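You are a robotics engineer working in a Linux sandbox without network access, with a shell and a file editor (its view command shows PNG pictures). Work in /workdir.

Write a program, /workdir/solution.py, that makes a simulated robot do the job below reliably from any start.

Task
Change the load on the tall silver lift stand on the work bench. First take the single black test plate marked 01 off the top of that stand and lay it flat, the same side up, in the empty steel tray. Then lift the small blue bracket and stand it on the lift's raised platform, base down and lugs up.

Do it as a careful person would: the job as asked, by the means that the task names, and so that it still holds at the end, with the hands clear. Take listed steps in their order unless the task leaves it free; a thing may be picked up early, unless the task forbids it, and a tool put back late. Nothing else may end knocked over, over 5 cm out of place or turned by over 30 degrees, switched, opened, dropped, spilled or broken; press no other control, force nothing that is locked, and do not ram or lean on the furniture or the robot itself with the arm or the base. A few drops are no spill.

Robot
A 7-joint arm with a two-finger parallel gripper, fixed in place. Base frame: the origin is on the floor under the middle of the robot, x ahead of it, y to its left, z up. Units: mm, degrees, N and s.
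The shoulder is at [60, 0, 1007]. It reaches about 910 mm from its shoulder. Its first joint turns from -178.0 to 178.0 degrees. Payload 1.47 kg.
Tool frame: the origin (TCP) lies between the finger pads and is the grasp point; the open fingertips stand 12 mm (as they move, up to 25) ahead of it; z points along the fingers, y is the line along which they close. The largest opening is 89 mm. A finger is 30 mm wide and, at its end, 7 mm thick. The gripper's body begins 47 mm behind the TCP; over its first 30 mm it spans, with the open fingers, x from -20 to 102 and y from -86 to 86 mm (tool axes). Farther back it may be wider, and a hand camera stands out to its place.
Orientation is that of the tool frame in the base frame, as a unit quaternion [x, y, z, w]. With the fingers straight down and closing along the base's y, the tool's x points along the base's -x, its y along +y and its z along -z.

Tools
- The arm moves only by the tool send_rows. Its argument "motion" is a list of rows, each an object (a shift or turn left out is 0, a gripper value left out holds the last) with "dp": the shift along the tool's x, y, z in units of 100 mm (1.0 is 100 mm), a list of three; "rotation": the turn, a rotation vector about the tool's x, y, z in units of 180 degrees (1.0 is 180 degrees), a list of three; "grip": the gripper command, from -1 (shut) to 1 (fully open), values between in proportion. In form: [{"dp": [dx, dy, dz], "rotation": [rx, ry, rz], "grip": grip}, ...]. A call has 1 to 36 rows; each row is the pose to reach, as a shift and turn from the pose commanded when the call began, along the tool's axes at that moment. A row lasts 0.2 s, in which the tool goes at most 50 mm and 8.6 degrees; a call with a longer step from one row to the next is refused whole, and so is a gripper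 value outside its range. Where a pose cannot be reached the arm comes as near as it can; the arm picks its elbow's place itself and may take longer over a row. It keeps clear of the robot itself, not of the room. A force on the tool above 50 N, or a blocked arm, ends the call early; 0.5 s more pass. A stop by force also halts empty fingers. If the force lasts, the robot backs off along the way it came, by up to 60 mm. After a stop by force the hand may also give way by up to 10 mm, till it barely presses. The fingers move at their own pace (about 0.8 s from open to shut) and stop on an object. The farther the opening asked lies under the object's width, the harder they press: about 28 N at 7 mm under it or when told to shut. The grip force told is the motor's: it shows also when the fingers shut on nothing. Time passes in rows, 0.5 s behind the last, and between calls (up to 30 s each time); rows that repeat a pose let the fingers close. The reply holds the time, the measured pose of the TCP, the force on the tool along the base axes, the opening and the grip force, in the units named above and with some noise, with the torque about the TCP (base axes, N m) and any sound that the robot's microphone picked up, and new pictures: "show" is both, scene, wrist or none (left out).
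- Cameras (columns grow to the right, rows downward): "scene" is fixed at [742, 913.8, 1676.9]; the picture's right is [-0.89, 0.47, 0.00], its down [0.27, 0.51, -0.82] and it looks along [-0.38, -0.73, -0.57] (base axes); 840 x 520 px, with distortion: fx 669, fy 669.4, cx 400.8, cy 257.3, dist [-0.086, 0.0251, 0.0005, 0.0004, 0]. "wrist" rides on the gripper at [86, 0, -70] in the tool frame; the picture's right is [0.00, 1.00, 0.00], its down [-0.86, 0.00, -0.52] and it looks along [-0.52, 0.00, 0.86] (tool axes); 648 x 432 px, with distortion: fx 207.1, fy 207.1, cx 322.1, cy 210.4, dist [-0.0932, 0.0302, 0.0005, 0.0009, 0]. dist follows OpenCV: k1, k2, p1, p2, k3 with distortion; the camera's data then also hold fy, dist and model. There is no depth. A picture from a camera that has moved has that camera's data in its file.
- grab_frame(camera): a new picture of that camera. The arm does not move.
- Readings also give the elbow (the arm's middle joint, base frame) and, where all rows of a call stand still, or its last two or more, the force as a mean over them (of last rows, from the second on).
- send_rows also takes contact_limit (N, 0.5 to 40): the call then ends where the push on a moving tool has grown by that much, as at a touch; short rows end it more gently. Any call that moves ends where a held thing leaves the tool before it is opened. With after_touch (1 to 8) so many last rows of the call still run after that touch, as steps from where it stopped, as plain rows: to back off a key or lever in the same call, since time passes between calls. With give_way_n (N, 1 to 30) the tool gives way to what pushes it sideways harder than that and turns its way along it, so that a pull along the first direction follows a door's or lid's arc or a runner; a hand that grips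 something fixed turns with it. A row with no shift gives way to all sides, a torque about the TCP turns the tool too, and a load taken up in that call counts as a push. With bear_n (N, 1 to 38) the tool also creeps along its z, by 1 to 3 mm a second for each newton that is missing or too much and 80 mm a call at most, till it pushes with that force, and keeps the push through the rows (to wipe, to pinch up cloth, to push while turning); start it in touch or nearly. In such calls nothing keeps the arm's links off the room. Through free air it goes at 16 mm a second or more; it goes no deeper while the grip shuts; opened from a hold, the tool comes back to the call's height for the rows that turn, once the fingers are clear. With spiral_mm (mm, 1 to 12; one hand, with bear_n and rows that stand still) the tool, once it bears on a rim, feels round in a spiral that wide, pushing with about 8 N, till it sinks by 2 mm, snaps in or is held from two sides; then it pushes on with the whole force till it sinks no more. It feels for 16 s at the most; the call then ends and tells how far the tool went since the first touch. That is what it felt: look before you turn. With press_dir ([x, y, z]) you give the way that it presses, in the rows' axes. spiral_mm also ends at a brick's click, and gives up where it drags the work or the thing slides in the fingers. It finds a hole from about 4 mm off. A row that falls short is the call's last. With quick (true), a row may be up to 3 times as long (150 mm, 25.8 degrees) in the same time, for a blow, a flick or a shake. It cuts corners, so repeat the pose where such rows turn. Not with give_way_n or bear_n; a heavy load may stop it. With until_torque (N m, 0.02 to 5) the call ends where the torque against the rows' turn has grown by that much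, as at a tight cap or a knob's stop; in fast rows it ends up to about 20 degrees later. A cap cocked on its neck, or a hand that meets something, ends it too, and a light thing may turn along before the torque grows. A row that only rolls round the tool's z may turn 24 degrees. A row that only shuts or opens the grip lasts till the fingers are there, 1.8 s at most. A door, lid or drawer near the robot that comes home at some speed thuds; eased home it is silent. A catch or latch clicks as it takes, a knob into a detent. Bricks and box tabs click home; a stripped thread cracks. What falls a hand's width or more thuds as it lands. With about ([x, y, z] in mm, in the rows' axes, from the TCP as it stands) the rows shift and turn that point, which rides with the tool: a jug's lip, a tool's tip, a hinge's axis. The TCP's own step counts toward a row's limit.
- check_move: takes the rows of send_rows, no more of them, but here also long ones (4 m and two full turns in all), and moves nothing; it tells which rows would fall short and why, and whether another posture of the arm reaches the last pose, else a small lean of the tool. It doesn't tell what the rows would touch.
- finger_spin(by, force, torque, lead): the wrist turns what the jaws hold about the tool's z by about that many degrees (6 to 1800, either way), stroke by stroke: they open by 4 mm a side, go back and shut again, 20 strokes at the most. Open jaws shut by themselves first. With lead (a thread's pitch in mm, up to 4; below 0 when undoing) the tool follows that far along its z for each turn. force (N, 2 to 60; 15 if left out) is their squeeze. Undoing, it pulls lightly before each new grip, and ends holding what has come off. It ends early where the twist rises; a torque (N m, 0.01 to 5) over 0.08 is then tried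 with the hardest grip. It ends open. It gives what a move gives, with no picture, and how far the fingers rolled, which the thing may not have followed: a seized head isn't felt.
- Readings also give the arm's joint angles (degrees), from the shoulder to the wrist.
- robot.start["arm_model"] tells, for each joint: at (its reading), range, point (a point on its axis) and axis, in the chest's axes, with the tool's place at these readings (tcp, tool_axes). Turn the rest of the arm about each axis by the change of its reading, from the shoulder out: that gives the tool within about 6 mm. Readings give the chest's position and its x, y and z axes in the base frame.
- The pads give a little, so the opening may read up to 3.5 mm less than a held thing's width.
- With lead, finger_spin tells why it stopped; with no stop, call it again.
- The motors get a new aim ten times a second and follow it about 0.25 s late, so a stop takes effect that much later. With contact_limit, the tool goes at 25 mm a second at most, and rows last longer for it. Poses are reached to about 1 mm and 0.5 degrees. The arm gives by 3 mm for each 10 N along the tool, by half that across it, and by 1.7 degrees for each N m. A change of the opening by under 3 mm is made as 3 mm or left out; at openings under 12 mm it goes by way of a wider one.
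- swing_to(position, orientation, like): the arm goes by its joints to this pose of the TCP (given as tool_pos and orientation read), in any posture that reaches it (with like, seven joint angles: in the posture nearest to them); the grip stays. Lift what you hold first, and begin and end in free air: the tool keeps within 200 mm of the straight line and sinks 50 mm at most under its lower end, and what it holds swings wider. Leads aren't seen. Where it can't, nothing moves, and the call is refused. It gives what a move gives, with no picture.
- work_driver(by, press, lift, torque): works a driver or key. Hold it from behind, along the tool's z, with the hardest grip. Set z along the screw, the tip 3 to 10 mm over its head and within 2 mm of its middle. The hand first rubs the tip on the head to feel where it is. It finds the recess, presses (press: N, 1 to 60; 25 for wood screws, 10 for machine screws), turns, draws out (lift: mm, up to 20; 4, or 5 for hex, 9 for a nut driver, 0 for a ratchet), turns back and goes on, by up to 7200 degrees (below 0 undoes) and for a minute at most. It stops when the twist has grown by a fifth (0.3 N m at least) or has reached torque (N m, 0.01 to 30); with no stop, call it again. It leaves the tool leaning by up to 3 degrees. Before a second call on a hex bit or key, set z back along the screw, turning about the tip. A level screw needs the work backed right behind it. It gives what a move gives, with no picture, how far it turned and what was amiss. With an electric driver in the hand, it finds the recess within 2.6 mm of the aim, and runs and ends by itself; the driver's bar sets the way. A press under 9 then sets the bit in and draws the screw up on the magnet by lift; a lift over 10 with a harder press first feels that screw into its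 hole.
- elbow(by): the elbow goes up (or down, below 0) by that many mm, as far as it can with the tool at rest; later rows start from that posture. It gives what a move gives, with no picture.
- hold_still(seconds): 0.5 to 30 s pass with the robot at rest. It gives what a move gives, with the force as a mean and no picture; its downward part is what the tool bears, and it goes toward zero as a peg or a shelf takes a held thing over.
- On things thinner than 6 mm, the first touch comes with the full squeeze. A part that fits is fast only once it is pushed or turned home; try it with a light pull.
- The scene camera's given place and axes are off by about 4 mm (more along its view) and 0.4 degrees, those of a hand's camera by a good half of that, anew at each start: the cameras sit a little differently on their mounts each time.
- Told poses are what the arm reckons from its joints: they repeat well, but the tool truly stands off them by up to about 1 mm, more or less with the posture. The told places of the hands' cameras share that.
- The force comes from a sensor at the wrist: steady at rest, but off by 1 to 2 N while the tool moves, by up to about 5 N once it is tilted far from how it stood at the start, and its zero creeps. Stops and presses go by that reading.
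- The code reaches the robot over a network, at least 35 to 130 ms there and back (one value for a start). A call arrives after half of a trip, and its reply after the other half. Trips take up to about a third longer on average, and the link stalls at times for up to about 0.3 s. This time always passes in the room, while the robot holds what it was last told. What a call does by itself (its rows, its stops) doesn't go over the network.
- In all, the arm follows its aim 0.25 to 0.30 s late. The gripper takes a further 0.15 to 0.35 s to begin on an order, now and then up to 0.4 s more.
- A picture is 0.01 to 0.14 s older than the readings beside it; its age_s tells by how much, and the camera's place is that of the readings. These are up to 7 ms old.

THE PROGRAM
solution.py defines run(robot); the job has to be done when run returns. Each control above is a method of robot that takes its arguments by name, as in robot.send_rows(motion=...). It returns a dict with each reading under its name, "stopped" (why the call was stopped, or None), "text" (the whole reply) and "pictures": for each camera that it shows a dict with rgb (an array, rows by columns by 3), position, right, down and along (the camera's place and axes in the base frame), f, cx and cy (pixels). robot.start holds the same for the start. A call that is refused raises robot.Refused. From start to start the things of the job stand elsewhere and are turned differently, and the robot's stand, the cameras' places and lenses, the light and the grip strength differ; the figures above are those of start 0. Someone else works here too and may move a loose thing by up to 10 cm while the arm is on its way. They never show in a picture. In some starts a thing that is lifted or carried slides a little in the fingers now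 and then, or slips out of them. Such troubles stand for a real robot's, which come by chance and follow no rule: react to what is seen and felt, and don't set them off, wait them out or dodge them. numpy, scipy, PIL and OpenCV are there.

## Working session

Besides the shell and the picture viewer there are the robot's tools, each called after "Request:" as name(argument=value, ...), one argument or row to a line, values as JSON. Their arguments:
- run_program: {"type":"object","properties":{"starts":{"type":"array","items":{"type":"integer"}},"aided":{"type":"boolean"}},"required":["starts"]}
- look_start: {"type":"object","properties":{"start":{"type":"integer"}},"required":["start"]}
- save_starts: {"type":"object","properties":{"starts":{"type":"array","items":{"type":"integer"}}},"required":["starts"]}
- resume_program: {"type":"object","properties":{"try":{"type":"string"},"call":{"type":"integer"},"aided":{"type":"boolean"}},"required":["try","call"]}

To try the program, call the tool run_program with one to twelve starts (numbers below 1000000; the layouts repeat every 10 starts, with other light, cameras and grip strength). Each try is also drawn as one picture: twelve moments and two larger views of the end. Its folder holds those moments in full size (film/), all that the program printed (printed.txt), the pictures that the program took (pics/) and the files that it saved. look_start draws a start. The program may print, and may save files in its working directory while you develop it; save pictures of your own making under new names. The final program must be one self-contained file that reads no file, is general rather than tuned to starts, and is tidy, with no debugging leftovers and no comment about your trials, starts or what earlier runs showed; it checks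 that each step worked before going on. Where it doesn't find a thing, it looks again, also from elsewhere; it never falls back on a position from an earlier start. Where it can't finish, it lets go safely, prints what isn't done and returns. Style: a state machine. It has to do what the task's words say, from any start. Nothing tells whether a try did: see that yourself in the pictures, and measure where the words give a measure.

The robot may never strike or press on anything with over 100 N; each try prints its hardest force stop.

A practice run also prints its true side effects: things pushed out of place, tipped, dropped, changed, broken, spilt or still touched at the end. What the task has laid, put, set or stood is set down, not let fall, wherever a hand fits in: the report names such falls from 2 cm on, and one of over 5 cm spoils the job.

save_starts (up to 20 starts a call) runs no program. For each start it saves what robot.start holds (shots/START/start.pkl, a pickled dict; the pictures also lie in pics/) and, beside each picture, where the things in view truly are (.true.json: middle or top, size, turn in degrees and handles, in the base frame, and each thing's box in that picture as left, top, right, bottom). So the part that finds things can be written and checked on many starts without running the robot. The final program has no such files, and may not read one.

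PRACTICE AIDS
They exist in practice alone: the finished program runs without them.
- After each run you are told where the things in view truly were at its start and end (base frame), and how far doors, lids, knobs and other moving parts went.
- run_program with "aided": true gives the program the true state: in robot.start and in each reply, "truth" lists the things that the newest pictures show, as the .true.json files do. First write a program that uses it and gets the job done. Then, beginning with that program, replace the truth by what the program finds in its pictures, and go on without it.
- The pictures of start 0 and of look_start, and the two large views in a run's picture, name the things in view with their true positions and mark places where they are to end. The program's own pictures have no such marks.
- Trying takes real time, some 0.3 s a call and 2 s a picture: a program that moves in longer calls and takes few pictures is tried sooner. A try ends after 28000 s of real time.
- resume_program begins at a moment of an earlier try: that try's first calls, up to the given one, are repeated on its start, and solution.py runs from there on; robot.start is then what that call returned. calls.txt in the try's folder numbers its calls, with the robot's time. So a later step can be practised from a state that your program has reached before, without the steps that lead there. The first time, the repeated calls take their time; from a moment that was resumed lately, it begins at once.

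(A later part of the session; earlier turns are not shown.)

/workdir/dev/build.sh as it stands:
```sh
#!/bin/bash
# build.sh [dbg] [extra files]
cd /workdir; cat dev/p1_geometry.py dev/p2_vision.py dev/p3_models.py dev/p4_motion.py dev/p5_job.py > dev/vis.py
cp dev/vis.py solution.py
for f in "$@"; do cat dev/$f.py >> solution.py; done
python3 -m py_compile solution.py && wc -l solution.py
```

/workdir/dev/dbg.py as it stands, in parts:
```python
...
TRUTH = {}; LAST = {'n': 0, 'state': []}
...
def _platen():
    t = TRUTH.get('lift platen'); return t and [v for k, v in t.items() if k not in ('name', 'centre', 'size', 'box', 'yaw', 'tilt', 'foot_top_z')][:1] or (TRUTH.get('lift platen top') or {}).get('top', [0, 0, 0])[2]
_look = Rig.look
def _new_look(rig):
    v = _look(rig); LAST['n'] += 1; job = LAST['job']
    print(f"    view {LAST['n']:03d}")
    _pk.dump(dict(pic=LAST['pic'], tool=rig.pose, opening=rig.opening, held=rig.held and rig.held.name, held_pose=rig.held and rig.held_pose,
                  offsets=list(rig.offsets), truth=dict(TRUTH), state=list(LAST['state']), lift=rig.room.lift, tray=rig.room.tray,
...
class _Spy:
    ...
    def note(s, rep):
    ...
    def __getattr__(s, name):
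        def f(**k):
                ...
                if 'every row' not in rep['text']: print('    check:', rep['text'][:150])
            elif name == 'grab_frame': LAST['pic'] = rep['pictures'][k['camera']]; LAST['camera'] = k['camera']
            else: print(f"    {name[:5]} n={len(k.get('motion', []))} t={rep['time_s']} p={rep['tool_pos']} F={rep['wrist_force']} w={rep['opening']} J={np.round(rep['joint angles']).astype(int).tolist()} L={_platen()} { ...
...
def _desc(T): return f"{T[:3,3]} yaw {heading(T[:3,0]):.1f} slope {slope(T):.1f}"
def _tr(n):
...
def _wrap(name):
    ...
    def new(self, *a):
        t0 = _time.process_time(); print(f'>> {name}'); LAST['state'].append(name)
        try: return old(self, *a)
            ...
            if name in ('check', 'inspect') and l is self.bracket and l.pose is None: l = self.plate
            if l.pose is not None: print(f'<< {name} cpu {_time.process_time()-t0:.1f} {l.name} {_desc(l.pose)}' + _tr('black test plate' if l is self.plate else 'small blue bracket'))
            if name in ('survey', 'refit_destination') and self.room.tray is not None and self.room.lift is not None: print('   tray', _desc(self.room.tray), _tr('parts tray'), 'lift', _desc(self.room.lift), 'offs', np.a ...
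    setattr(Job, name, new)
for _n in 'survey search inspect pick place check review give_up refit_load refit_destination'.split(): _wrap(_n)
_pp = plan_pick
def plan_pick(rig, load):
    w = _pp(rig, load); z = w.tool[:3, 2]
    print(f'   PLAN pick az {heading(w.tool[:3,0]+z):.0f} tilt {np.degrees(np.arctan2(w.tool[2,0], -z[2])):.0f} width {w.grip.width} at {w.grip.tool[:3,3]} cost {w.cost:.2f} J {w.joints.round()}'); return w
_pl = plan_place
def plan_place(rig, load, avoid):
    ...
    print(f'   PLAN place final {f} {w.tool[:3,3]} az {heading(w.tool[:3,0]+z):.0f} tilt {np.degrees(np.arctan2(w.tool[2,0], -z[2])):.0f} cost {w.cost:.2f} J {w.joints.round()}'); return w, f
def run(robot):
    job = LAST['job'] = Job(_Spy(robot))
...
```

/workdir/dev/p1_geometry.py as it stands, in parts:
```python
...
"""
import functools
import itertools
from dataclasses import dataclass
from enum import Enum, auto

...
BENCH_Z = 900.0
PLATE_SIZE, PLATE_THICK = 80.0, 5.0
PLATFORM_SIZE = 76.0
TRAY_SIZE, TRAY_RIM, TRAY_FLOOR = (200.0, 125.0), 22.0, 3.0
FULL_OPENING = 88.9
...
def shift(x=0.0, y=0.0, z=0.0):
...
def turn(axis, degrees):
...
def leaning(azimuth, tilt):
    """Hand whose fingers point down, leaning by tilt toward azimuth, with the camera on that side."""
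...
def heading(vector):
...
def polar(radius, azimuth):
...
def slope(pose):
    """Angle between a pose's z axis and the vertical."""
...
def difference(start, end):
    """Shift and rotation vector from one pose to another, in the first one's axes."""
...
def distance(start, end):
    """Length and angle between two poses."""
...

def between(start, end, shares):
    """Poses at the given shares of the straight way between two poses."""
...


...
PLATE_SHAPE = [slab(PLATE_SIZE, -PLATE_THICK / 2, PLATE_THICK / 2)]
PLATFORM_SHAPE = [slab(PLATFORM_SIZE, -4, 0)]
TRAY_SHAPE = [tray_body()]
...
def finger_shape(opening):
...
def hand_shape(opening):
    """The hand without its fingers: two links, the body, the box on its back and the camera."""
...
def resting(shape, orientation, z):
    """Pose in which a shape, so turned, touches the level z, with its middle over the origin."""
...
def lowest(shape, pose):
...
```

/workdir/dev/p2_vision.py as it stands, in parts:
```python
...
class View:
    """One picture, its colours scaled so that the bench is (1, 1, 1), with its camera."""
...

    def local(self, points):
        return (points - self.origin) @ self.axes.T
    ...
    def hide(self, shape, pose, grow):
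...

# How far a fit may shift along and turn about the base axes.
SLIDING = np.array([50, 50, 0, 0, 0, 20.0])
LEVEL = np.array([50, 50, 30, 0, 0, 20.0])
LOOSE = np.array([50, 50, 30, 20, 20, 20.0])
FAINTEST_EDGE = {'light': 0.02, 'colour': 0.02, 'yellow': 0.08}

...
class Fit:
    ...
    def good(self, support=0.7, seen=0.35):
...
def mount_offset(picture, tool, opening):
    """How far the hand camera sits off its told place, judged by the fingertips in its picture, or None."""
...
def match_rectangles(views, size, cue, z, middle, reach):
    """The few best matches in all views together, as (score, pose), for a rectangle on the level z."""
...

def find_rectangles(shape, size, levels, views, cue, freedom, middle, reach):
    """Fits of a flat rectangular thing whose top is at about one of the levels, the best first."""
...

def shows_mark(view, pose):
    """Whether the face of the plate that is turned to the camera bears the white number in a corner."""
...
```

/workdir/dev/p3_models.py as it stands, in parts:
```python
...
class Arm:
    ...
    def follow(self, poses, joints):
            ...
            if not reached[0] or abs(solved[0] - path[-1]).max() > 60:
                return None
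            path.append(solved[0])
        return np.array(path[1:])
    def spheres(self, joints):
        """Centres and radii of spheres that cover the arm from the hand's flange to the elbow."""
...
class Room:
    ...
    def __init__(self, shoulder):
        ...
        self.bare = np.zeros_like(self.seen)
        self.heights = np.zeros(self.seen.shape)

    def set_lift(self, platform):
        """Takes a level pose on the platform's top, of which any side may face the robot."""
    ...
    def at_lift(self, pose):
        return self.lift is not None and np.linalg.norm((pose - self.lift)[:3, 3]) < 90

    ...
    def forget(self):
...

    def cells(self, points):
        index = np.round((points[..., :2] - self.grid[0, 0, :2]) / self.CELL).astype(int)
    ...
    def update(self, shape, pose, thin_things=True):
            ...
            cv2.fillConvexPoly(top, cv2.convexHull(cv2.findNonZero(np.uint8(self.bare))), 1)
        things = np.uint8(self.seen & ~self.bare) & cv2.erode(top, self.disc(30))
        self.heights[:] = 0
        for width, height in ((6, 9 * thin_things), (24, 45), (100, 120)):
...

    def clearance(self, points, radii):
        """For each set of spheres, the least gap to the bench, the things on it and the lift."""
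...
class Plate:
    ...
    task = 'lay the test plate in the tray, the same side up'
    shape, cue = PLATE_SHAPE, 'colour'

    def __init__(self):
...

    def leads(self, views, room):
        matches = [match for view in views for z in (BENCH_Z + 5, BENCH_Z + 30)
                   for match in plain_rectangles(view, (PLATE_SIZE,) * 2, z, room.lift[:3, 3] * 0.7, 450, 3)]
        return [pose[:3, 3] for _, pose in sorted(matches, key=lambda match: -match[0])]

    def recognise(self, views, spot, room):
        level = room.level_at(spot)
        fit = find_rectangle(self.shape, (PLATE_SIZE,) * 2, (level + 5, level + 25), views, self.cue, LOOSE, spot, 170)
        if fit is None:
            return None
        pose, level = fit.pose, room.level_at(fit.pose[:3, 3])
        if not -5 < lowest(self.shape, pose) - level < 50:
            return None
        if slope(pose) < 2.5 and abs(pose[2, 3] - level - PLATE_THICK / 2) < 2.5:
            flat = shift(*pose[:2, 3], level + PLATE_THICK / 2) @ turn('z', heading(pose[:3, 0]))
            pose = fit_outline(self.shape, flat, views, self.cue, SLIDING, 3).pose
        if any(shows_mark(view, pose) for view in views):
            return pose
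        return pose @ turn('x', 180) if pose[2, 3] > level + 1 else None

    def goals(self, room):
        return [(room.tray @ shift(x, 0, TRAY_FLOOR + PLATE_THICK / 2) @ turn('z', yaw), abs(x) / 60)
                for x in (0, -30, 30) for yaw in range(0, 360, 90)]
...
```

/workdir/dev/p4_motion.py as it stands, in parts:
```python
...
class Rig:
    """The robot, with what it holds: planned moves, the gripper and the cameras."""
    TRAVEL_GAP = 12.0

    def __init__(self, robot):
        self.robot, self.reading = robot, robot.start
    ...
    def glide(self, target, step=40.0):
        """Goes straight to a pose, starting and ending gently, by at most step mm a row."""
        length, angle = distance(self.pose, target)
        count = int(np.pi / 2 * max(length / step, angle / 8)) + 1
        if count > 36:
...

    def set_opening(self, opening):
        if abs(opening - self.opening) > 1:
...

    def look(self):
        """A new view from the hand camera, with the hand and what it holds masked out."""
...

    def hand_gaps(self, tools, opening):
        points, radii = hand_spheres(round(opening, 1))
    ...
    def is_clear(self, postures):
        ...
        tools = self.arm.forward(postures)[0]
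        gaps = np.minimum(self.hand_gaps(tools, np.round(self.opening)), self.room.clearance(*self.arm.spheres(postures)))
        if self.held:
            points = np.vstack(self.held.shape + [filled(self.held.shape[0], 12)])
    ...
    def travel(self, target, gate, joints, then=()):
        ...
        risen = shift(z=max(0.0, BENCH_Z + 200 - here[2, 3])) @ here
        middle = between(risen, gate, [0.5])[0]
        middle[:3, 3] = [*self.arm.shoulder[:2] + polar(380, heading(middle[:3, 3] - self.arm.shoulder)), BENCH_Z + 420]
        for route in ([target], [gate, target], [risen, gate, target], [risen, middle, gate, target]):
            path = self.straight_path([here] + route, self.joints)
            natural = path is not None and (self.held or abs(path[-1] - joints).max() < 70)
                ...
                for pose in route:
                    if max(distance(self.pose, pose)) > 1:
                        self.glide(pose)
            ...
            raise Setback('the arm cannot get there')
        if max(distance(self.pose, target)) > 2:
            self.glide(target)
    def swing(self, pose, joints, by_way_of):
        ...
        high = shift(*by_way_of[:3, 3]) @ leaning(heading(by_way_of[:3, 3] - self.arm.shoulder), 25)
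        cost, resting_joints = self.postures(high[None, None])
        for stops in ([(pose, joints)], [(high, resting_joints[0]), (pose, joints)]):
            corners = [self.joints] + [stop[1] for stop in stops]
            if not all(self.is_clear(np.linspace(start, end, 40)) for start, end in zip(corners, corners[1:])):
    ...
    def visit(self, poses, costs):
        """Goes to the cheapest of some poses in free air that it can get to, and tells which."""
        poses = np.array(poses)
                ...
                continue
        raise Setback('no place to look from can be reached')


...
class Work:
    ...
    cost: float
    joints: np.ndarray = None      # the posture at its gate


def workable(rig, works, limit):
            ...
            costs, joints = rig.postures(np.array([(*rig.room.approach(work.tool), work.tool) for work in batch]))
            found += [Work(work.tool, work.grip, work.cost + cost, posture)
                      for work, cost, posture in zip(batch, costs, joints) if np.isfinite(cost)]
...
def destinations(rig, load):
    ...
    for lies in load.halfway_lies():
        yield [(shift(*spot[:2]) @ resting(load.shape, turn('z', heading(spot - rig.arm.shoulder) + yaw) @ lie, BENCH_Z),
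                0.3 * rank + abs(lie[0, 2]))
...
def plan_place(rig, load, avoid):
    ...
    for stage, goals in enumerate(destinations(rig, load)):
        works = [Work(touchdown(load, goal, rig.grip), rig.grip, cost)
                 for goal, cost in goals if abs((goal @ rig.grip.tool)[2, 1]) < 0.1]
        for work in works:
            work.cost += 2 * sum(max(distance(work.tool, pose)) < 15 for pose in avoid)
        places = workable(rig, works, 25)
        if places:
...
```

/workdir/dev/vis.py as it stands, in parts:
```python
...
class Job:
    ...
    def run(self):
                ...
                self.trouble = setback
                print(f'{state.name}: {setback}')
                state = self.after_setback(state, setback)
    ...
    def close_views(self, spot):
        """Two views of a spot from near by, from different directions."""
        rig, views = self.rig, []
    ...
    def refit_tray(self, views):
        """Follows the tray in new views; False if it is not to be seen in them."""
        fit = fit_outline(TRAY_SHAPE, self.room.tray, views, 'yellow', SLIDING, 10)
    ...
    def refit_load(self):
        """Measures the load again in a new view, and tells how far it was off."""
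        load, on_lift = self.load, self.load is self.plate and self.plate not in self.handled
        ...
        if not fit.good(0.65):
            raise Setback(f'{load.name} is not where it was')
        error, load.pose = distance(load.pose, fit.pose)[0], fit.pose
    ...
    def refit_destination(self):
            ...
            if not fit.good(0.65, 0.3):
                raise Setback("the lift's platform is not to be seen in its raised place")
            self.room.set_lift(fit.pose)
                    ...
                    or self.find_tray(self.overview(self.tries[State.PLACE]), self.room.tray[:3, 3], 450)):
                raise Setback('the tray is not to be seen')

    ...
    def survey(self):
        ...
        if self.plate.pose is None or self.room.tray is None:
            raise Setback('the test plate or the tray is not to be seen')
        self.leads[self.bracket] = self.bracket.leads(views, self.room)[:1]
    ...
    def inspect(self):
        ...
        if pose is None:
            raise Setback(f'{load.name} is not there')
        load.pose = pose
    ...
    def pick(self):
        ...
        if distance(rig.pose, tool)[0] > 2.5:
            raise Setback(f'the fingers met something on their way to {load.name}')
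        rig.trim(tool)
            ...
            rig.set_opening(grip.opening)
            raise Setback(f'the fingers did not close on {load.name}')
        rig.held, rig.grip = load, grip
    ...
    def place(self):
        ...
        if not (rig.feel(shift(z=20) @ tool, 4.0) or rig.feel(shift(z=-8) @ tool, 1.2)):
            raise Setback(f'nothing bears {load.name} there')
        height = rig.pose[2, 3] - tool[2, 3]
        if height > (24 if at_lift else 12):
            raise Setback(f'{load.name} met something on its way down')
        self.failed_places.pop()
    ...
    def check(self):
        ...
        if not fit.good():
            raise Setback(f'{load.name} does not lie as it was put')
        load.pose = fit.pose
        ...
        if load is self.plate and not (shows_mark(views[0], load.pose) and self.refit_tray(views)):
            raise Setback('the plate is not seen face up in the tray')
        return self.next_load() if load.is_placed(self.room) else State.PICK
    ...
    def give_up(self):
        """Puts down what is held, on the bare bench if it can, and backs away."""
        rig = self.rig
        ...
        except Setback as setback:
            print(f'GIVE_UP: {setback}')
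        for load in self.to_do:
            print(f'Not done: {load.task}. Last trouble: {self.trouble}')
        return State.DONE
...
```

```bash
cd /workdir && python3 - <<'E'
def sub(s,old,new,count=1):
    assert s.count(old)>=1, old
    assert count!=1 or s.count(old)==1, ('many',old)
    return s.replace(old,new)
def cut(s,a,b,new):
    i=s.index(a); j=s.index(b,i) if b else len(s)
    return s[:i]+new+s[j:]

s=open('dev/p1_geometry.py').read()
s=sub(s,"import functools\n","import copy\nimport functools\n")
s=sub(s,"from dataclasses import dataclass\n","from dataclasses import dataclass, replace\n")
s=sub(s,"PLATFORM_SIZE = 76.0\n","PLATFORM_SIZE, PLATFORM_HEIGHT = 76.0, 313.0\n")
s=sub(s,"def between(",'''def close(start, end, length, angle):
    return all(np.less(distance(start, end), (length, angle)))


def between(''')
open('dev/p1_geometry.py','w').write(s)

s=open('dev/p2_vision.py').read()
s=sub(s,"    def local(self, points):",'''    def within(self, frame):
        """The same view, for poses given in another frame."""
        other = copy.copy(self)
        other.axes, other.origin = self.axes @ frame[:3, :3], (self.origin - frame[:3, 3]) @ frame[:3, :3]
        return other

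    def local(self, points):''')
s=sub(s,"# How far a fit may shift along and turn about the base axes.","# How far a fit may shift along and turn about the axes of its frame.")
s=sub(s,"FAINTEST_EDGE = {","BETWEEN_PADS = np.array([3, 0, 3, 0, 3, 0.0])\nFAINTEST_EDGE = {")
s=cut(s,"def find_rectangles(","def shows_mark",'''def find_rectangle(shape, size, levels, views, cue, freedom, middle, reach):
    """The pose of a flat rectangular thing whose top is at about one of the levels, or None."""
    top = np.vstack(shape)[:, 2].max()
    fits = [(score, fit_outline(shape, pose @ shift(z=-top), views, cue, freedom, 6.0))
            for z in levels for score, pose in match_rectangles(views, size, cue, z, middle, reach)]
    found = [(score + fit.support, fit.pose) for score, fit in fits
             if fit.good(0.68, 0.5) and score > 0.25 and score + fit.support > 1.1]
    return max(found, key=lambda item: item[0])[1] if found else None


''')
open('dev/p2_vision.py','w').write(s)

s=open('dev/p3_models.py').read()
s=sub(s,"        self.heights = np.zeros(self.seen.shape)\n","        self.heights = np.zeros(self.seen.shape)\n        self.inland = np.zeros(self.seen.shape)        # distance from the bench's edge\n")
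s=sub(s,"        things = np.uint8(self.seen & ~self.bare) & cv2.erode(top, self.disc(30))\n",
"        self.inland = cv2.distanceTransform(top, cv2.DIST_L2, 5) * self.CELL\n        things = np.uint8(self.seen & ~self.bare & (self.inland > 15))\n")
s=sub(s,"    def clearance(self, points, radii):",'''    def over_bench(self, pose):
        column, row = self.cells(pose[:3, 3])
        return self.inland[row, column] > 50

    def clearance(self, points, radii):''')
s=cut(s,"    def leads(self, views, room):\n        matches","    def goals(self, room):\n        return [(room.tray",'''    def leads(self, views, room):
        matches = [match for z in (BENCH_Z + 6, BENCH_Z + 18)
                   for match in match_rectangles(views, self.size, self.cue, z, room.lift[:3, 3] * 0.7, 450)]
        return [pose[:3, 3] for _, pose in sorted(matches, key=lambda match: -match[0])]

    def recognise(self, views, spot, room):
        levels = room.level_at(spot) + np.array([5, 12, 20])
        pose = find_rectangle(self.shape, self.size, levels, views, self.cue, LOOSE, spot, 170)
        if pose is None:
            return None
        level = room.level_at(pose[:3, 3])
        if not -5 < lowest(self.shape, pose) - level < 50:
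            return None
        if slope(pose) < 2.5 and abs(pose[2, 3] - level - PLATE_THICK / 2) < 2.5:
            flat = shift(*pose[:2, 3], level + PLATE_THICK / 2) @ turn('z', heading(pose[:3, 0]))
            pose = fit_outline(self.shape, flat, views, self.cue, SLIDING, 3).pose
        if any(shows_mark(view, pose) for view in views):
            return pose
        return pose @ turn('x', 180) if pose[2, 3] > level + 1 else None

''')
s=sub(s,"    shape, cue = PLATE_SHAPE, 'colour'\n","    shape, size, cue = PLATE_SHAPE, (PLATE_SIZE, PLATE_SIZE), 'colour'\n")
open('dev/p3_models.py','w').write(s)

s=open('dev/p4_motion.py').read()
s=sub(s,"    TRAVEL_GAP = 12.0\n","    TRAVEL_GAP = 12.0\n    LIGHT_TOUCH = 1.0          # the lift's platform sinks under about twice this force\n")
s=cut(s,"        length, angle = distance(self.pose, target)\n        if length > 6","    def set_opening",'''        if not close(self.pose, target, 6, 3):
            raise Setback(f'a move fell short: {stopped}')

    def reach(self, target, step):
        """Goes to a pose unless the tool is there, and once more if it ends a little off."""
        for _ in range(2):
            if not close(self.pose, target, 1.0, 0.6):
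                self.glide(target, step)

    def feel(self, target, step):
        """Goes slowly toward a pose; True if something is touched on the way, twice at the same place."""
        start, touch = self.pose, None
        for _ in range(12):
            count = int(np.clip(np.ceil(distance(self.pose, target)[0] / step), 1, 36))
            poses = between(self.pose, target, np.arange(1, count + 1) / count)
            if not self.call('send_rows', motion=self.rows(poses), contact_limit=self.LIGHT_TOUCH):
                return False
            if touch is not None and close(touch, self.pose, 2.0, 2):
                break
            touch, step = self.pose, min(step, 1.5)
            back = (start - target)[:3, 3]
            self.glide(shift(*3 * back / max(np.linalg.norm(back), 1e-6)) @ touch)
        return True

''')
s=cut(s,"    def look(self):","    def hand_gaps",'''    def view(self, picture, offset=(0, 0, 0), margin=9):
        """A picture as a view with the hand masked out."""
        view = View(picture, offset)
        view.hide(finger_shape(self.opening) + hand_shape(self.opening)[:3], self.pose, margin)
        return view

    def look(self):
        """A new view from the hand camera. Also measures how a held load now sits in the fingers."""
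        picture = self.robot.grab_frame(camera='wrist')['pictures']['wrist']
        if not self.held and self.opening > 84 and len(self.offsets) < 5:
            offset = mount_offset(picture, self.pose, self.opening)
            if offset is not None:
                self.offsets.append(offset)
        view = self.view(picture, np.median(self.offsets, axis=0), 3) if self.offsets else self.view(picture)
        if self.held:
            fit = fit_outline(self.held.shape, np.linalg.inv(self.grip.tool), [view.within(self.pose)],
                              self.held.cue, BETWEEN_PADS, 14)
            if fit.good(0.8, 0.2):
                self.grip = replace(self.grip, tool=np.linalg.inv(fit.pose))
            view.hide(self.held.shape, self.held_pose, 5)
        self.room.note(view)
        return view

    def look_from_outside(self):
        return self.view(self.robot.grab_frame(camera='scene')['pictures']['scene'])

''')
s=sub(s,"""        gaps = np.minimum(self.hand_gaps(tools, np.round(self.opening)), self.room.clearance(*self.arm.spheres(postures)))
""","""        gaps = self.hand_gaps(tools, np.round(self.opening))
        gaps = np.minimum(gaps, self.room.clearance(*self.arm.spheres(postures)))
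""")
s=sub(s,"""        middle = between(risen, gate, [0.5])[0]
        middle[:3, 3] = [*self.arm.shoulder[:2] + polar(380, heading(middle[:3, 3] - self.arm.shoulder)), BENCH_Z + 420]
""","""        middle = between(risen, gate, [0.5])[0]
        middle[:2, 3] = self.arm.shoulder[:2] + polar(380, heading(middle[:3, 3] - self.arm.shoulder))
        middle[2, 3] = BENCH_Z + 420
""")
s=sub(s,"if max(distance(self.pose, pose)) > 1:","if not close(self.pose, pose, 2, 1):")
s=sub(s,"if max(distance(self.pose, target)) > 2:","if not close(self.pose, target, 2, 1):")
s=sub(s,"""        cost, resting_joints = self.postures(high[None, None])
        for stops in ([(pose, joints)], [(high, resting_joints[0]), (pose, joints)]):
""","""        high_joints = self.postures(high[None, None])[1][0]
        for stops in ([(pose, joints)], [(high, high_joints), (pose, joints)]):
""")
s=sub(s,"    joints: np.ndarray = None      # the posture at its gate\n","    goal: np.ndarray = None        # the pose in which the load is to be put\n    joints: np.ndarray = None      # the posture at its gate\n")
s=sub(s,"Work(work.tool, work.grip, work.cost + cost, posture)","replace(work, cost=work.cost + cost, joints=posture)")
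s=cut(s,"        yield [(shift(*spot[:2]) @ resting","\n\ndef plan_pick",'''        yield [(shift(*spot[:2]) @ resting(load.shape, turn('z', yaw) @ lie, BENCH_Z), 0.3 * rank + abs(lie[0, 2]))
               for rank, spot in enumerate(spots) for lie in lies
               for yaw in heading(spot - rig.arm.shoulder) + np.arange(0, 360, 45)]
''')
s=cut(s,"        works = [Work(touchdown(load, goal, rig.grip), rig.grip, cost)","        places = workable(rig, works, 25)",'''        works = [Work(touchdown(load, goal, rig.grip), rig.grip,
                      cost + 2 * sum(close(goal, pose, 15, 15) for pose in avoid), goal)
                 for goal, cost in goals if abs((goal @ rig.grip.tool)[2, 1]) < 0.1]
''')
open('dev/p4_motion.py','w').write(s)
E
cat > dev/p5_job.py <<'E'
# ---------------------------------------------------------------- the job

class State(Enum):
    SURVEY = auto()        # find the lift, with the plate on it, and the tray
    SEARCH = auto()        # look over the bench for the load
    INSPECT = auto()       # look at it closely
    PICK = auto()
    PLACE = auto()
    FIND_TRAY = auto()     # the tray is not under the held plate
    CHECK = auto()         # see that the load lies where it was put
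    REVIEW = auto()        # see that both loads are still in place
    GIVE_UP = auto()
    DONE = auto()


class Job:
    TRIES = {State.SURVEY: 6, State.SEARCH: 8, State.INSPECT: 60, State.PICK: 25, State.PLACE: 30,
             State.FIND_TRAY: 8, State.REVIEW: 4}
    # Pairs of places high over the bench: azimuth from straight toward the bench, and radius.
    LOOKOUTS = [[(-14, 360), (14, 360)], [(-30, 400), (0, 310)], [(28, 400), (-4, 420)], [(-55, 400), (-22, 330)]]

    def __init__(self, robot):
        self.rig = Rig(robot)
        self.room = self.rig.room
        self.plate, self.bracket = Plate(), Bracket()
        self.to_do = [self.plate, self.bracket]
        self.handled = set()       # loads that the fingers have closed on
        self.set_down = set()      # loads last let go of where they belong
        self.leads = {self.plate: [], self.bracket: []}
        self.failed_goals = []
        self.tray_stayed = False   # a second search found the tray in the same place
        self.reviewed = False
        self.tries = dict.fromkeys(State, 0)
        self.trouble = None

        for picture in robot.start['pictures'].values():
            self.room.note(self.rig.view(picture))
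        self.facing = self.room.bench_azimuth()
        self.room.forget()

    @property
    def load(self):
        return self.to_do[0]

    def run(self):
        state = State.SURVEY
        while state is not State.DONE:
            self.tries[state] += 1
            if self.tries[state] > self.TRIES.get(state, np.inf):
                state = State.GIVE_UP
            try:
                state = getattr(self, state.name.lower())()
            except Setback as setback:
                self.trouble = setback
                print(f'{state.name}: {setback}')
                state = self.after_setback(state, setback)

    def after_setback(self, state, setback):
        if isinstance(setback, Dropped):
            pose, self.rig.held = self.rig.held_pose, None
            self.leads[self.load] = [self.room.lift[:3, 3]] * self.room.at_lift(pose) + [(*pose[:2, 3], BENCH_Z)]
            return State.INSPECT
        if state in (State.PICK, State.CHECK):
            self.leads[self.load] = [self.load.pose[:3, 3]]
            return State.PLACE if self.rig.held else State.INSPECT
        return state

    # ------------------------------------------------------------ looking

    def overview(self, attempt):
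        """Views of the whole bench from high up; other ones at each attempt."""
        rig, views = self.rig, []
        now = heading(rig.pose[:3, 3] - self.room.shoulder) - self.facing
        tilts = (15, 25, 5) if rig.held else (40, 30, 50)
        for azimuth, radius in sorted(self.LOOKOUTS[attempt % len(self.LOOKOUTS)], key=lambda at: abs(at[0] - now)):
            place = shift(*self.room.shoulder[:2] + polar(radius, self.facing + azimuth), BENCH_Z + 470)
            if rig.visit([place @ leaning(self.facing + azimuth / 2, tilt) for tilt in tilts], [0, 2, 2]) is not None:
                if not rig.held:
                    rig.set_opening(FULL_OPENING)
                views.append(rig.look())
        if not views:
            raise Setback('no place to look from can be reached')
        return views

    def close_views(self, spot):
        """Two views of a spot from near by, from different directions."""
        rig, views = self.rig, []
        outward = heading(spot - self.room.shoulder)
        poses, costs = [], []
        for azimuth, tilt, away in itertools.product(range(-90, 91, 30), (0, 15, 35, 50, 65, 80), (210, 300)):
            camera = leaning(outward + azimuth, tilt) @ rig.camera
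            camera[:3, 3] = spot - away * camera[:3, 2]
            poses.append(camera @ np.linalg.inv(rig.camera))
            costs.append(abs(azimuth) / 120 + abs(tilt - 31) / 40 + (away - 210) / 60)
        directions = (np.array(poses) @ rig.camera)[:, :3, 2]
        for _ in range(2):
            chosen = rig.visit(poses, costs)
            if chosen is None:
                raise Setback('no place to look from can be reached')
            rig.set_opening(FULL_OPENING)
            views.append(rig.look())
            costs = costs + 10 * (directions @ directions[chosen] > np.cos(np.radians(25)))
        return views

    def spot_tray(self, views, middle, reach):
        pose = find_rectangle(TRAY_SHAPE, TRAY_SIZE, [BENCH_Z + TRAY_RIM], views, 'yellow', SLIDING, middle, reach)
        if pose is not None:
            self.room.tray = pose
        return pose is not None

    def refit_tray(self, views):
        """Follows the tray in new views; False if it is not to be seen in them."""
        fit = fit_outline(TRAY_SHAPE, self.room.tray, views, 'yellow', SLIDING, 12)
        if not fit.good(0.8, 0.15):
            return self.spot_tray(views, self.room.tray[:3, 3], 260)
        self.room.tray = fit.pose
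        return True

    def refit_platform(self, view):
        fit = fit_outline(PLATFORM_SHAPE, self.room.lift, [view], 'colour', LEVEL)
        if not fit.good(0.7, 0.5):
            raise Setback("the lift's platform is not to be seen in its raised place")
        self.room.set_lift(fit.pose)

    def refit_load(self, freedom):
        """Measures the load again in a new view, and tells how far it was off."""
        load = self.load
        fit = fit_outline(load.shape, load.pose, [self.rig.look()], load.cue, freedom, 12)
        if not fit.good(0.65):
            raise Setback(f'{load.name} is not where it was')
        error, load.pose = distance(load.pose, fit.pose)[0], fit.pose
        if load is self.plate and load not in self.handled:
            self.room.set_lift(load.pose @ shift(z=-PLATE_THICK / 2))
        return error

    # ------------------------------------------------------------ states

    def survey(self):
        views = self.overview(self.tries[State.SURVEY] - 1)
        plate, levels = self.plate, BENCH_Z + PLATFORM_HEIGHT + PLATE_THICK + np.array([-10, 0, 10])
        pose = find_rectangle(plate.shape, plate.size, levels, views, plate.cue, LEVEL,
                              self.room.shoulder[:2] + polar(620, self.facing), 340)
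        if pose is not None:
            plate.pose = pose
            self.room.set_lift(pose @ shift(z=-PLATE_THICK / 2))
            self.facing = heading(pose[:3, 3] - self.room.shoulder)
        middle = self.room.shoulder[:2] + polar(400, self.facing)
        if not self.spot_tray(views, middle, 500):
            self.spot_tray([self.rig.look_from_outside()], middle, 500)
        if plate.pose is None or self.room.tray is None:
            raise Setback('the test plate or the tray is not to be seen')
        self.leads[self.bracket] = self.bracket.leads(views, self.room)[:1]
        return State.PICK

    def search(self):
        self.rig.leave()
        self.room.forget()
        views = self.overview(self.tries[State.SEARCH] - 1)
        self.refit_tray(views)
        leads = []
        for spot in self.load.leads(views, self.room):
            if len(leads) < 3 and all(np.linalg.norm(spot - other) > 70 for other in leads):
                leads.append(spot)
        if self.load in self.handled:
            leads.insert(1, self.room.lift[:3, 3])
        self.leads[self.load] = leads
        return State.INSPECT

    def inspect(self):
        load = self.load
        if load is self.plate and load not in self.handled:
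            return State.SURVEY
        if not self.leads[load]:
            return State.SEARCH
        spot = np.array(self.leads[load].pop(0))
        views = self.close_views(spot)
        if self.room.tray_margin(spot[None])[0] > -80:
            self.refit_tray(views)
        pose = load.recognise(views, spot, self.room)
        if pose is None:
            raise Setback(f'{load.name} is not there')
        load.pose = pose
        if np.linalg.norm(pose[:2, 3] - spot[:2]) > 45:
            self.leads[load].insert(0, pose[:3, 3])
            return State.INSPECT
        return self.next_load() if load in self.set_down and load.is_placed(self.room) else State.PICK

    def pick(self):
        rig, load = self.rig, self.load
        work = plan_pick(rig, load)
        grip = work.grip
        grip.failures += 1
        gate, hover = self.room.approach(work.tool)
        at_lift = self.room.at_lift(work.tool)
        rig.travel(gate if at_lift else hover, gate, work.joints, then=[hover, work.tool])
        rig.set_opening(grip.opening)
        if at_lift:
            self.refit_load(SLIDING)
            rig.way_out = [gate]
        for _ in range(3):
            rig.reach(self.room.approach(load.pose @ grip.tool)[1], 25.0)
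            if self.refit_load(LEVEL if at_lift and load is self.plate else SLIDING) < 4:
                break

        tool = load.pose @ grip.tool
        gate, hover = self.room.approach(tool)
        rig.reach(hover, 10.0)
        rig.way_out = [hover, gate] if at_lift else [hover]
        if not rig.feel(between(hover, tool, [0.4])[0], 4.0):
            rig.feel(tool, 2.0)
        if not close(rig.pose, tool, 2.5, 2):
            raise Setback(f'the fingers met something on their way to {load.name}')

        self.handled.add(load)
        self.set_down.discard(load)
        self.reviewed = False
        rig.set_opening(0)
        if abs(rig.opening - grip.width + 0.5) > 3.5:
            rig.set_opening(grip.opening)
            raise Setback(f'the fingers did not close on {load.name}')
        rig.held, rig.grip = load, replace(grip, tool=np.linalg.inv(load.pose) @ rig.pose)
        grip.failures -= 1
        rig.glide(rig.way_out.pop(0), 8.0)
        rig.leave()
        return State.PLACE

    def place(self):
        rig, room, load = self.rig, self.room, self.load
        work, final = plan_place(rig, load, self.failed_goals)
        self.failed_goals.append(work.goal)
        gate, hover = room.approach(work.tool)
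        at_lift = room.at_lift(work.tool)
        rig.travel(gate if at_lift else hover, gate, work.joints, then=[hover, work.tool])
        if not at_lift:
            rig.way_out = [hover]
            rig.feel(shift(z=30) @ work.tool, 5.0)

        view, goal = rig.look(), work.goal
        if final:
            seat = np.linalg.inv(load.seat(room)) @ goal
            if at_lift:
                self.refit_platform(view)
            elif not (self.refit_tray([view]) or self.tray_stayed):
                self.failed_goals.pop()
                return State.FIND_TRAY
            goal = load.seat(room) @ seat
        tool = touchdown(load, goal, rig.grip)
        if not close(tool, work.tool, 15, 8):
            self.failed_goals.pop()
            return State.PLACE

        gate, hover = room.approach(tool)
        rig.way_out = [gate] if at_lift else [hover]
        rig.reach(hover if at_lift else shift(z=30) @ tool, 20.0)
        rig.way_out = [hover, gate] if at_lift else [hover]
        if not (rig.feel(shift(z=9) @ tool, 3.0) or rig.feel(shift(z=-8) @ tool, 1.0)):
            raise Setback(f'nothing bears {load.name} there')
        if rig.pose[2, 3] - tool[2, 3] > 12:
            raise Setback(f'{load.name} met something on its way down')
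        self.failed_goals.pop()

        load.pose, rig.held = goal, None
        rig.set_opening(rig.grip.opening)
        if final:
            self.set_down.add(load)
        return State.CHECK

    def find_tray(self):
        before = self.room.tray
        self.rig.leave()
        if not (self.refit_tray([self.rig.look()]) or self.refit_tray([self.rig.look_from_outside()])
                or self.spot_tray(self.overview(self.tries[State.FIND_TRAY] - 1), before[:3, 3], 450)):
            raise Setback('the tray is not to be seen')
        self.tray_stayed = distance(before, self.room.tray)[0] < 5
        return State.PLACE

    def check(self):
        rig, load, views = self.rig, self.load, []
        while rig.way_out:
            rig.glide(rig.way_out.pop(0), 15.0 if views else 8.0)
            views.append(rig.look())
        fit = fit_outline(load.shape, load.pose, views, load.cue, LEVEL if len(views) > 1 else SLIDING, 12)
        if not fit.good():
            raise Setback(f'{load.name} does not lie as it was put')
        load.pose = fit.pose
        if load not in self.set_down:
            return State.PICK
        if load is self.plate and not (shows_mark(views[0], load.pose) and self.refit_tray(views)):
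            raise Setback('the plate is not seen face up in the tray')
        return self.next_load() if load.is_placed(self.room) else State.PICK

    def next_load(self):
        self.to_do.pop(0)
        if self.to_do:
            return State.INSPECT
        return State.DONE if self.reviewed else State.REVIEW

    def review(self):
        views = self.overview(self.tries[State.REVIEW] - 1)
        self.refit_tray(views)
        self.reviewed = True
        for load in (self.plate, self.bracket):
            fit = fit_outline(load.shape, load.pose, views, load.cue, SLIDING, 3)
            if not (fit.good(0.6) and close(fit.pose, load.pose, 10, 15) and load.is_placed(self.room)):
                self.to_do.append(load)
                self.leads[load] = [load.pose[:3, 3]]
        return State.INSPECT if self.to_do else State.DONE

    def give_up(self):
        """Puts down what is held, on the bare bench if it can, and backs away."""
        rig = self.rig
        try:
            rig.leave()
            if rig.held:
                self.put_aside()
            rig.glide(shift(z=max(0.0, BENCH_Z + 200 - rig.pose[2, 3])) @ rig.pose)
        except Setback as setback:
            print(f'GIVE_UP: {setback}')
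        for load in self.to_do:
            print(f'Not done: {load.task}. Last trouble: {self.trouble}')
        return State.DONE

    def put_aside(self):
        rig = self.rig
        for spot in self.room.free_spots(rig.pose[:3, 3]):
            over = shift(*spot + (0, 0, 110) - rig.pose[:3, 3]) @ rig.pose
            if rig.straight_path([rig.pose, over], rig.joints) is not None and rig.in_reach([over]):
                rig.glide(over)
                break
        if not self.room.over_bench(rig.held_pose):
            raise Setback(f'there is no safe place to let go of {rig.held.name}')
        for _ in range(10):
            if rig.feel(shift(z=-60) @ rig.pose, 2.0):
                rig.held = None
                return rig.set_opening(rig.grip.opening)
        raise Setback(f'nothing bears {rig.held.name}')


def run(robot):
    Job(robot).run()
E
python3 - <<'E'
s=open('dev/p3_models.py').read()
s=s.replace("    def cells(self, points):",'''    def bench_azimuth(self):
        """The direction in which the near part of the bench lies."""
        offsets = (self.grid - self.shoulder)[..., :2]
        near = np.uint8(self.bare & (np.linalg.norm(offsets, axis=-1) < 600))
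        return heading(offsets[cv2.morphologyEx(near, cv2.MORPH_OPEN, self.disc(70)) > 0].sum(0))

    def cells(self, points):''')
s=s.replace("    def goals(self, room):\n        return [(room.tray","    def seat(self, room):\n        return room.tray\n\n    def goals(self, room):\n        return [(room.tray")
s=s.replace("    def goals(self, room):\n        return [(room.lift","    def seat(self, room):\n        return room.lift\n\n    def goals(self, room):\n        return [(room.lift")
s=s.replace("return self.lift is not None and np.linalg.norm((pose - self.lift)[:3, 3]) < 90","return self.lift is not None and bool(np.linalg.norm((pose - self.lift)[:3, 3]) < 90)")
open('dev/p3_models.py','w').write(s)
s=open('dev/p4_motion.py').read()
s=s.replace("that it can get to, and tells which.\"\"\"","that it can get to, and tells which, or None.\"\"\"")
s=s.replace("        raise Setback('no place to look from can be reached')\n","        return None\n")
open('dev/p4_motion.py','w').write(s)
s=open('dev/dbg.py').read()
s=s.replace("t = TRUTH.get('lift platen'); return t and [v for k, v in t.items() if k not in ('name', 'centre', 'size', 'box', 'yaw', 'tilt', 'foot_top_z')][:1] or (TRUTH.get('lift platen top') or {}).get('top', [0, 0, 0])[2]","return (TRUTH.get('lift platen') or {}).get('now')")
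s=s.replace("refit_load refit_destination'","find_tray refit_load refit_platform refit_tray'").replace("('survey', 'refit_destination')","('survey', 'refit_platform', 'refit_tray', 'find_tray')")
s=s.replace("if l.pose is not None: print(","if l.pose is not None and name not in ('refit_tray', 'refit_platform'): print(")
s=s.replace(", 'offs', np.array(self.rig.offsets).round(2).tolist())",")")
s=s.replace("print(f'>> {name}'); LAST","name.startswith('refit') or print(f'>> {name}'); LAST")
s=s.replace("""    v = _look(rig); LAST['n'] += 1; job = LAST['job']
    print(f"    view {LAST['n']:03d}")
""","""    g0 = rig.grip; v = _look(rig); LAST['n'] += 1; job = LAST['job']
    print(f"    view {LAST['n']:03d}", '' if not rig.held else f"held {_desc(rig.held_pose)} change {np.round(difference(g0.tool, rig.grip.tool), 1).tolist()}" + _tr('black test plate' if rig.held is job.plate else 'small blue bracket'))
""")
s=s.replace("held_pose=rig.held and rig.held_pose,","held_pose=rig.held and rig.held_pose, grip0=g0 and g0.tool,")
s=s.replace("def run(robot):","""_fo = fit_outline
def fit_outline(shape, pose, views, cue, freedom, reach=8.0):
    import sys
    f = _fo(shape, pose, views, cue, freedom, reach); who = sys._getframe(1).f_code.co_name
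    if who not in ('mount_offset', '<listcomp>', 'match_bracket', 'find_rectangle'): print(f'      fit {who} {cue} support {f.support:.2f} seen {f.seen:.2f} moved {np.round(distance(pose, f.pose), 1)}')
    return f
_mb = match_bracket
def match_bracket(views, spot, z):
    r = _mb(views, spot, z); print(f'      match_bracket {r[0]:.2f} {_desc(r[1])}'); return r
def run(robot):""")
open('dev/dbg.py','w').write(s)
E
cat > dev/log.sh <<'E'
#!/bin/bash
# log.sh run [all]: the try's log without (or with) the single moves
if [ -z "$2" ]; then grep -v '^\s*$' /workdir/runs/$1/printed.txt | grep -v '^    view [0-9]* $' | grep -v '^>> \(refit\)' | awk '!/^    (send_|swing)/ || /stopped|left/' | cut -c1-185
else grep -v '^\s*$' /workdir/runs/$1/printed.txt | cut -c1-185; fi
E
chmod +x dev/log.sh; dev/build.sh dbg; python3 - <<'E'
import sys; sys.path.insert(0,'/workdir/dev')
import pickle,vis,types
print([round(vis.Job(types.SimpleNamespace(start=pickle.load(open(f'/workdir/shots/{s}/start.pkl','rb')))).facing) for s in range(20)])
E
```

```text
1508 solution.py
[43, 44, 45, 36, 37, 46, 41, 46, 32, 42, 38, 44, 44, 44, 34, 42, 41, 44, 38, 45]
```

Request:
run_program(
  starts=[0,4,5,6],
  aided=true,
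)

```text
start 0: the program ran to its end; ended at 119 s after 75 calls; force stops 0; side effects: none; picture: runs/010_start0/film.png
truly, at the start (base frame, mm): black test plate middle [597.0, 514.0, 1216.0], turned -43.0 degrees; parts tray top [333.0, 363.0, 903.0], turned -64.0 degrees; small blue bracket middle [533.0, 88.0, 919.0], turned 169.0 degrees; lift platen top top [597.0, 514.0, 1213.0], turned -45.0 degrees
truly, at the end (base frame, mm): black test plate middle [334.0, 361.0, 906.0], turned 26.0 degrees; parts tray top [333.0, 363.0, 903.0], turned -64.0 degrees; small blue bracket middle [598.0, 514.0, 1232.0], turned -135.0 degrees; lift platen top top [597.0, 514.0, 1213.0], turned -45.0 degrees; lift platen middle [597.0, 514.0, 1181.0], slid to 99.8 (shut 0.0, open 100.0); air start button middle [646.0, 437.0, 938.0], slid to -0.0 (shut 0.0, open 3.0); air vent button middle [674.0, 409.0, 938.0], slid to -0.0 (shut 0.0, open 3.0); spanner middle [582.0, 298.0, 904.0], turned -48.0 degrees; spacer block middle [471.0, 639.0, 912.0], turned -57.0 degrees; steel parts tray middle [333.0, 363.0, 911.0], turned -64.0 degrees
truly, parts that move: lift platen slides from 0 (shut) to 100 (open) mm: 100 at the start, 99.8 to 100 on the way, 99.8 at the end; air start button slides from 0 (shut) to 3 (open) mm: -0 at the start, -0 to -0 on the way, -0 at the end; air vent button slides from 0 (shut) to 3 (open) mm: -0 at the start, -0 to -0 on the way, -0 at the end; lift lever turns from -25 (shut) to 25 (open) degrees: 25 at the start, 25 to 25 on the way, 25 at the end

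start 4: the program ran to its end; ended at 116 s after 72 calls; force stops 0; side effects: none; picture: runs/010_start4/film.png
truly, at the start (base frame, mm): black test plate middle [561.0, 478.0, 1216.0], turned -43.0 degrees; parts tray top [406.0, 450.0, 903.0], turned 123.0 degrees; small blue bracket middle [573.0, -15.0, 919.0], turned 7.0 degrees; lift platen top top [561.0, 478.0, 1213.0], turned -45.0 degrees
truly, at the end (base frame, mm): black test plate middle [405.0, 450.0, 906.0], turned -57.0 degrees; parts tray top [406.0, 450.0, 903.0], turned 123.0 degrees; small blue bracket middle [562.0, 479.0, 1232.0], turned 45.0 degrees; lift platen top top [561.0, 478.0, 1213.0], turned -45.0 degrees; lift platen middle [561.0, 478.0, 1181.0], slid to 99.8 (shut 0.0, open 100.0); air start button middle [611.0, 402.0, 938.0], slid to -0.0 (shut 0.0, open 3.0); air vent button middle [639.0, 374.0, 938.0], slid to -0.0 (shut 0.0, open 3.0); steel parts tray middle [406.0, 450.0, 911.0], turned 123.0 degrees; spanner middle [535.0, 275.0, 904.0], turned -48.0 degrees; spacer block middle [423.0, 616.0, 912.0], turned -57.0 degrees
truly, parts that move: lift platen slides from 0 (shut) to 100 (open) mm: 100 at the start, 99.8 to 100 on the way, 99.8 at the end; air start button slides from 0 (shut) to 3 (open) mm: -0 at the start, -0 to -0 on the way, -0 at the end; air vent button slides from 0 (shut) to 3 (open) mm: -0 at the start, -0 to -0 on the way, -0 at the end; lift lever turns from -25 (shut) to 25 (open) degrees: 25 at the start, 25 to 25 on the way, 25 at the end

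start 5: the program ran to its end; ended at 116 s after 78 calls; force stops 0; side effects: none; picture: runs/010_start5/film.png
truly, at the start (base frame, mm): black test plate middle [561.0, 478.0, 1216.0], turned -43.0 degrees; parts tray top [330.0, 381.0, 903.0], turned -133.0 degrees; small blue bracket middle [532.0, 77.0, 919.0], turned -17.0 degrees; lift platen top top [561.0, 478.0, 1213.0], turned -45.0 degrees; lift platen middle [561.0, 478.0, 1181.0], slid to 100.0 (shut 0.0, open 100.0)
truly, at the end (base frame, mm): black test plate middle [330.0, 381.0, 906.0], turned -43.0 degrees; parts tray top [330.0, 381.0, 903.0], turned -133.0 degrees; small blue bracket middle [562.0, 480.0, 1232.0], turned 45.0 degrees; lift platen top top [561.0, 478.0, 1213.0], turned -45.0 degrees; lift platen middle [561.0, 478.0, 1180.0], slid to 99.4 (shut 0.0, open 100.0); air start button middle [611.0, 402.0, 938.0], slid to -0.0 (shut 0.0, open 3.0); air vent button middle [639.0, 374.0, 938.0], slid to -0.0 (shut 0.0, open 3.0); steel parts tray middle [330.0, 381.0, 911.0], turned -133.0 degrees; spanner middle [551.0, 258.0, 904.0], turned -48.0 degrees; spacer block middle [440.0, 600.0, 912.0], turned -57.0 degrees; spacer block middle [408.0, 660.0, 912.0], turned -37.0 degrees
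truly, parts that move: lift platen slides from 0 (shut) to 100 (open) mm: 100 at the start, 99.4 to 100 on the way, 99.4 at the end; air start button slides from 0 (shut) to 3 (open) mm: -0 at the start, -0 to -0 on the way, -0 at the end; air vent button slides from 0 (shut) to 3 (open) mm: -0 at the start, -0 to -0 on the way, -0 at the end; lift lever turns from -25 (shut) to 25 (open) degrees: 25 at the start, 25 to 25 on the way, 25 at the end

start 6: the program ran to its end; ended at 145 s after 88 calls; force stops 0; side effects: none; picture: runs/010_start6/film.png
truly, at the start (base frame, mm): black test plate middle [526.0, 443.0, 1216.0], turned -43.0 degrees; parts tray top [175.0, 377.0, 903.0], turned 137.0 degrees; small blue bracket middle [245.0, 234.0, 919.0], turned -140.0 degrees; lift platen top top [526.0, 443.0, 1213.0], turned -45.0 degrees; lift platen middle [526.0, 443.0, 1181.0], slid to 100.0 (shut 0.0, open 100.0); steel parts tray middle [175.0, 377.0, 911.0], turned 137.0 degrees
truly, at the end (base frame, mm): black test plate middle [174.0, 377.0, 906.0], turned -42.0 degrees; parts tray top [175.0, 377.0, 903.0], turned 137.0 degrees; small blue bracket middle [525.0, 442.0, 1232.0], turned 45.0 degrees; lift platen top top [526.0, 443.0, 1213.0], turned -45.0 degrees; lift platen middle [526.0, 443.0, 1181.0], slid to 99.6 (shut 0.0, open 100.0)
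truly, parts that move: lift platen slides from 0 (shut) to 100 (open) mm: 100 at the start, 99.6 to 100 on the way, 99.6 at the end; air start button slides from 0 (shut) to 3 (open) mm: -0 at the start, -0 to -0 on the way, -0 at the end; air vent button slides from 0 (shut) to 3 (open) mm: -0 at the start, -0 to -0 on the way, -0 at the end; lift lever turns from -25 (shut) to 25 (open) degrees: 25 at the start, 25 to 25 on the way, 25 at the end; pusher slides from 0 (shut) to 112 (open) mm: 0 at the start, 0 to 0 on the way, 0 at the end
```

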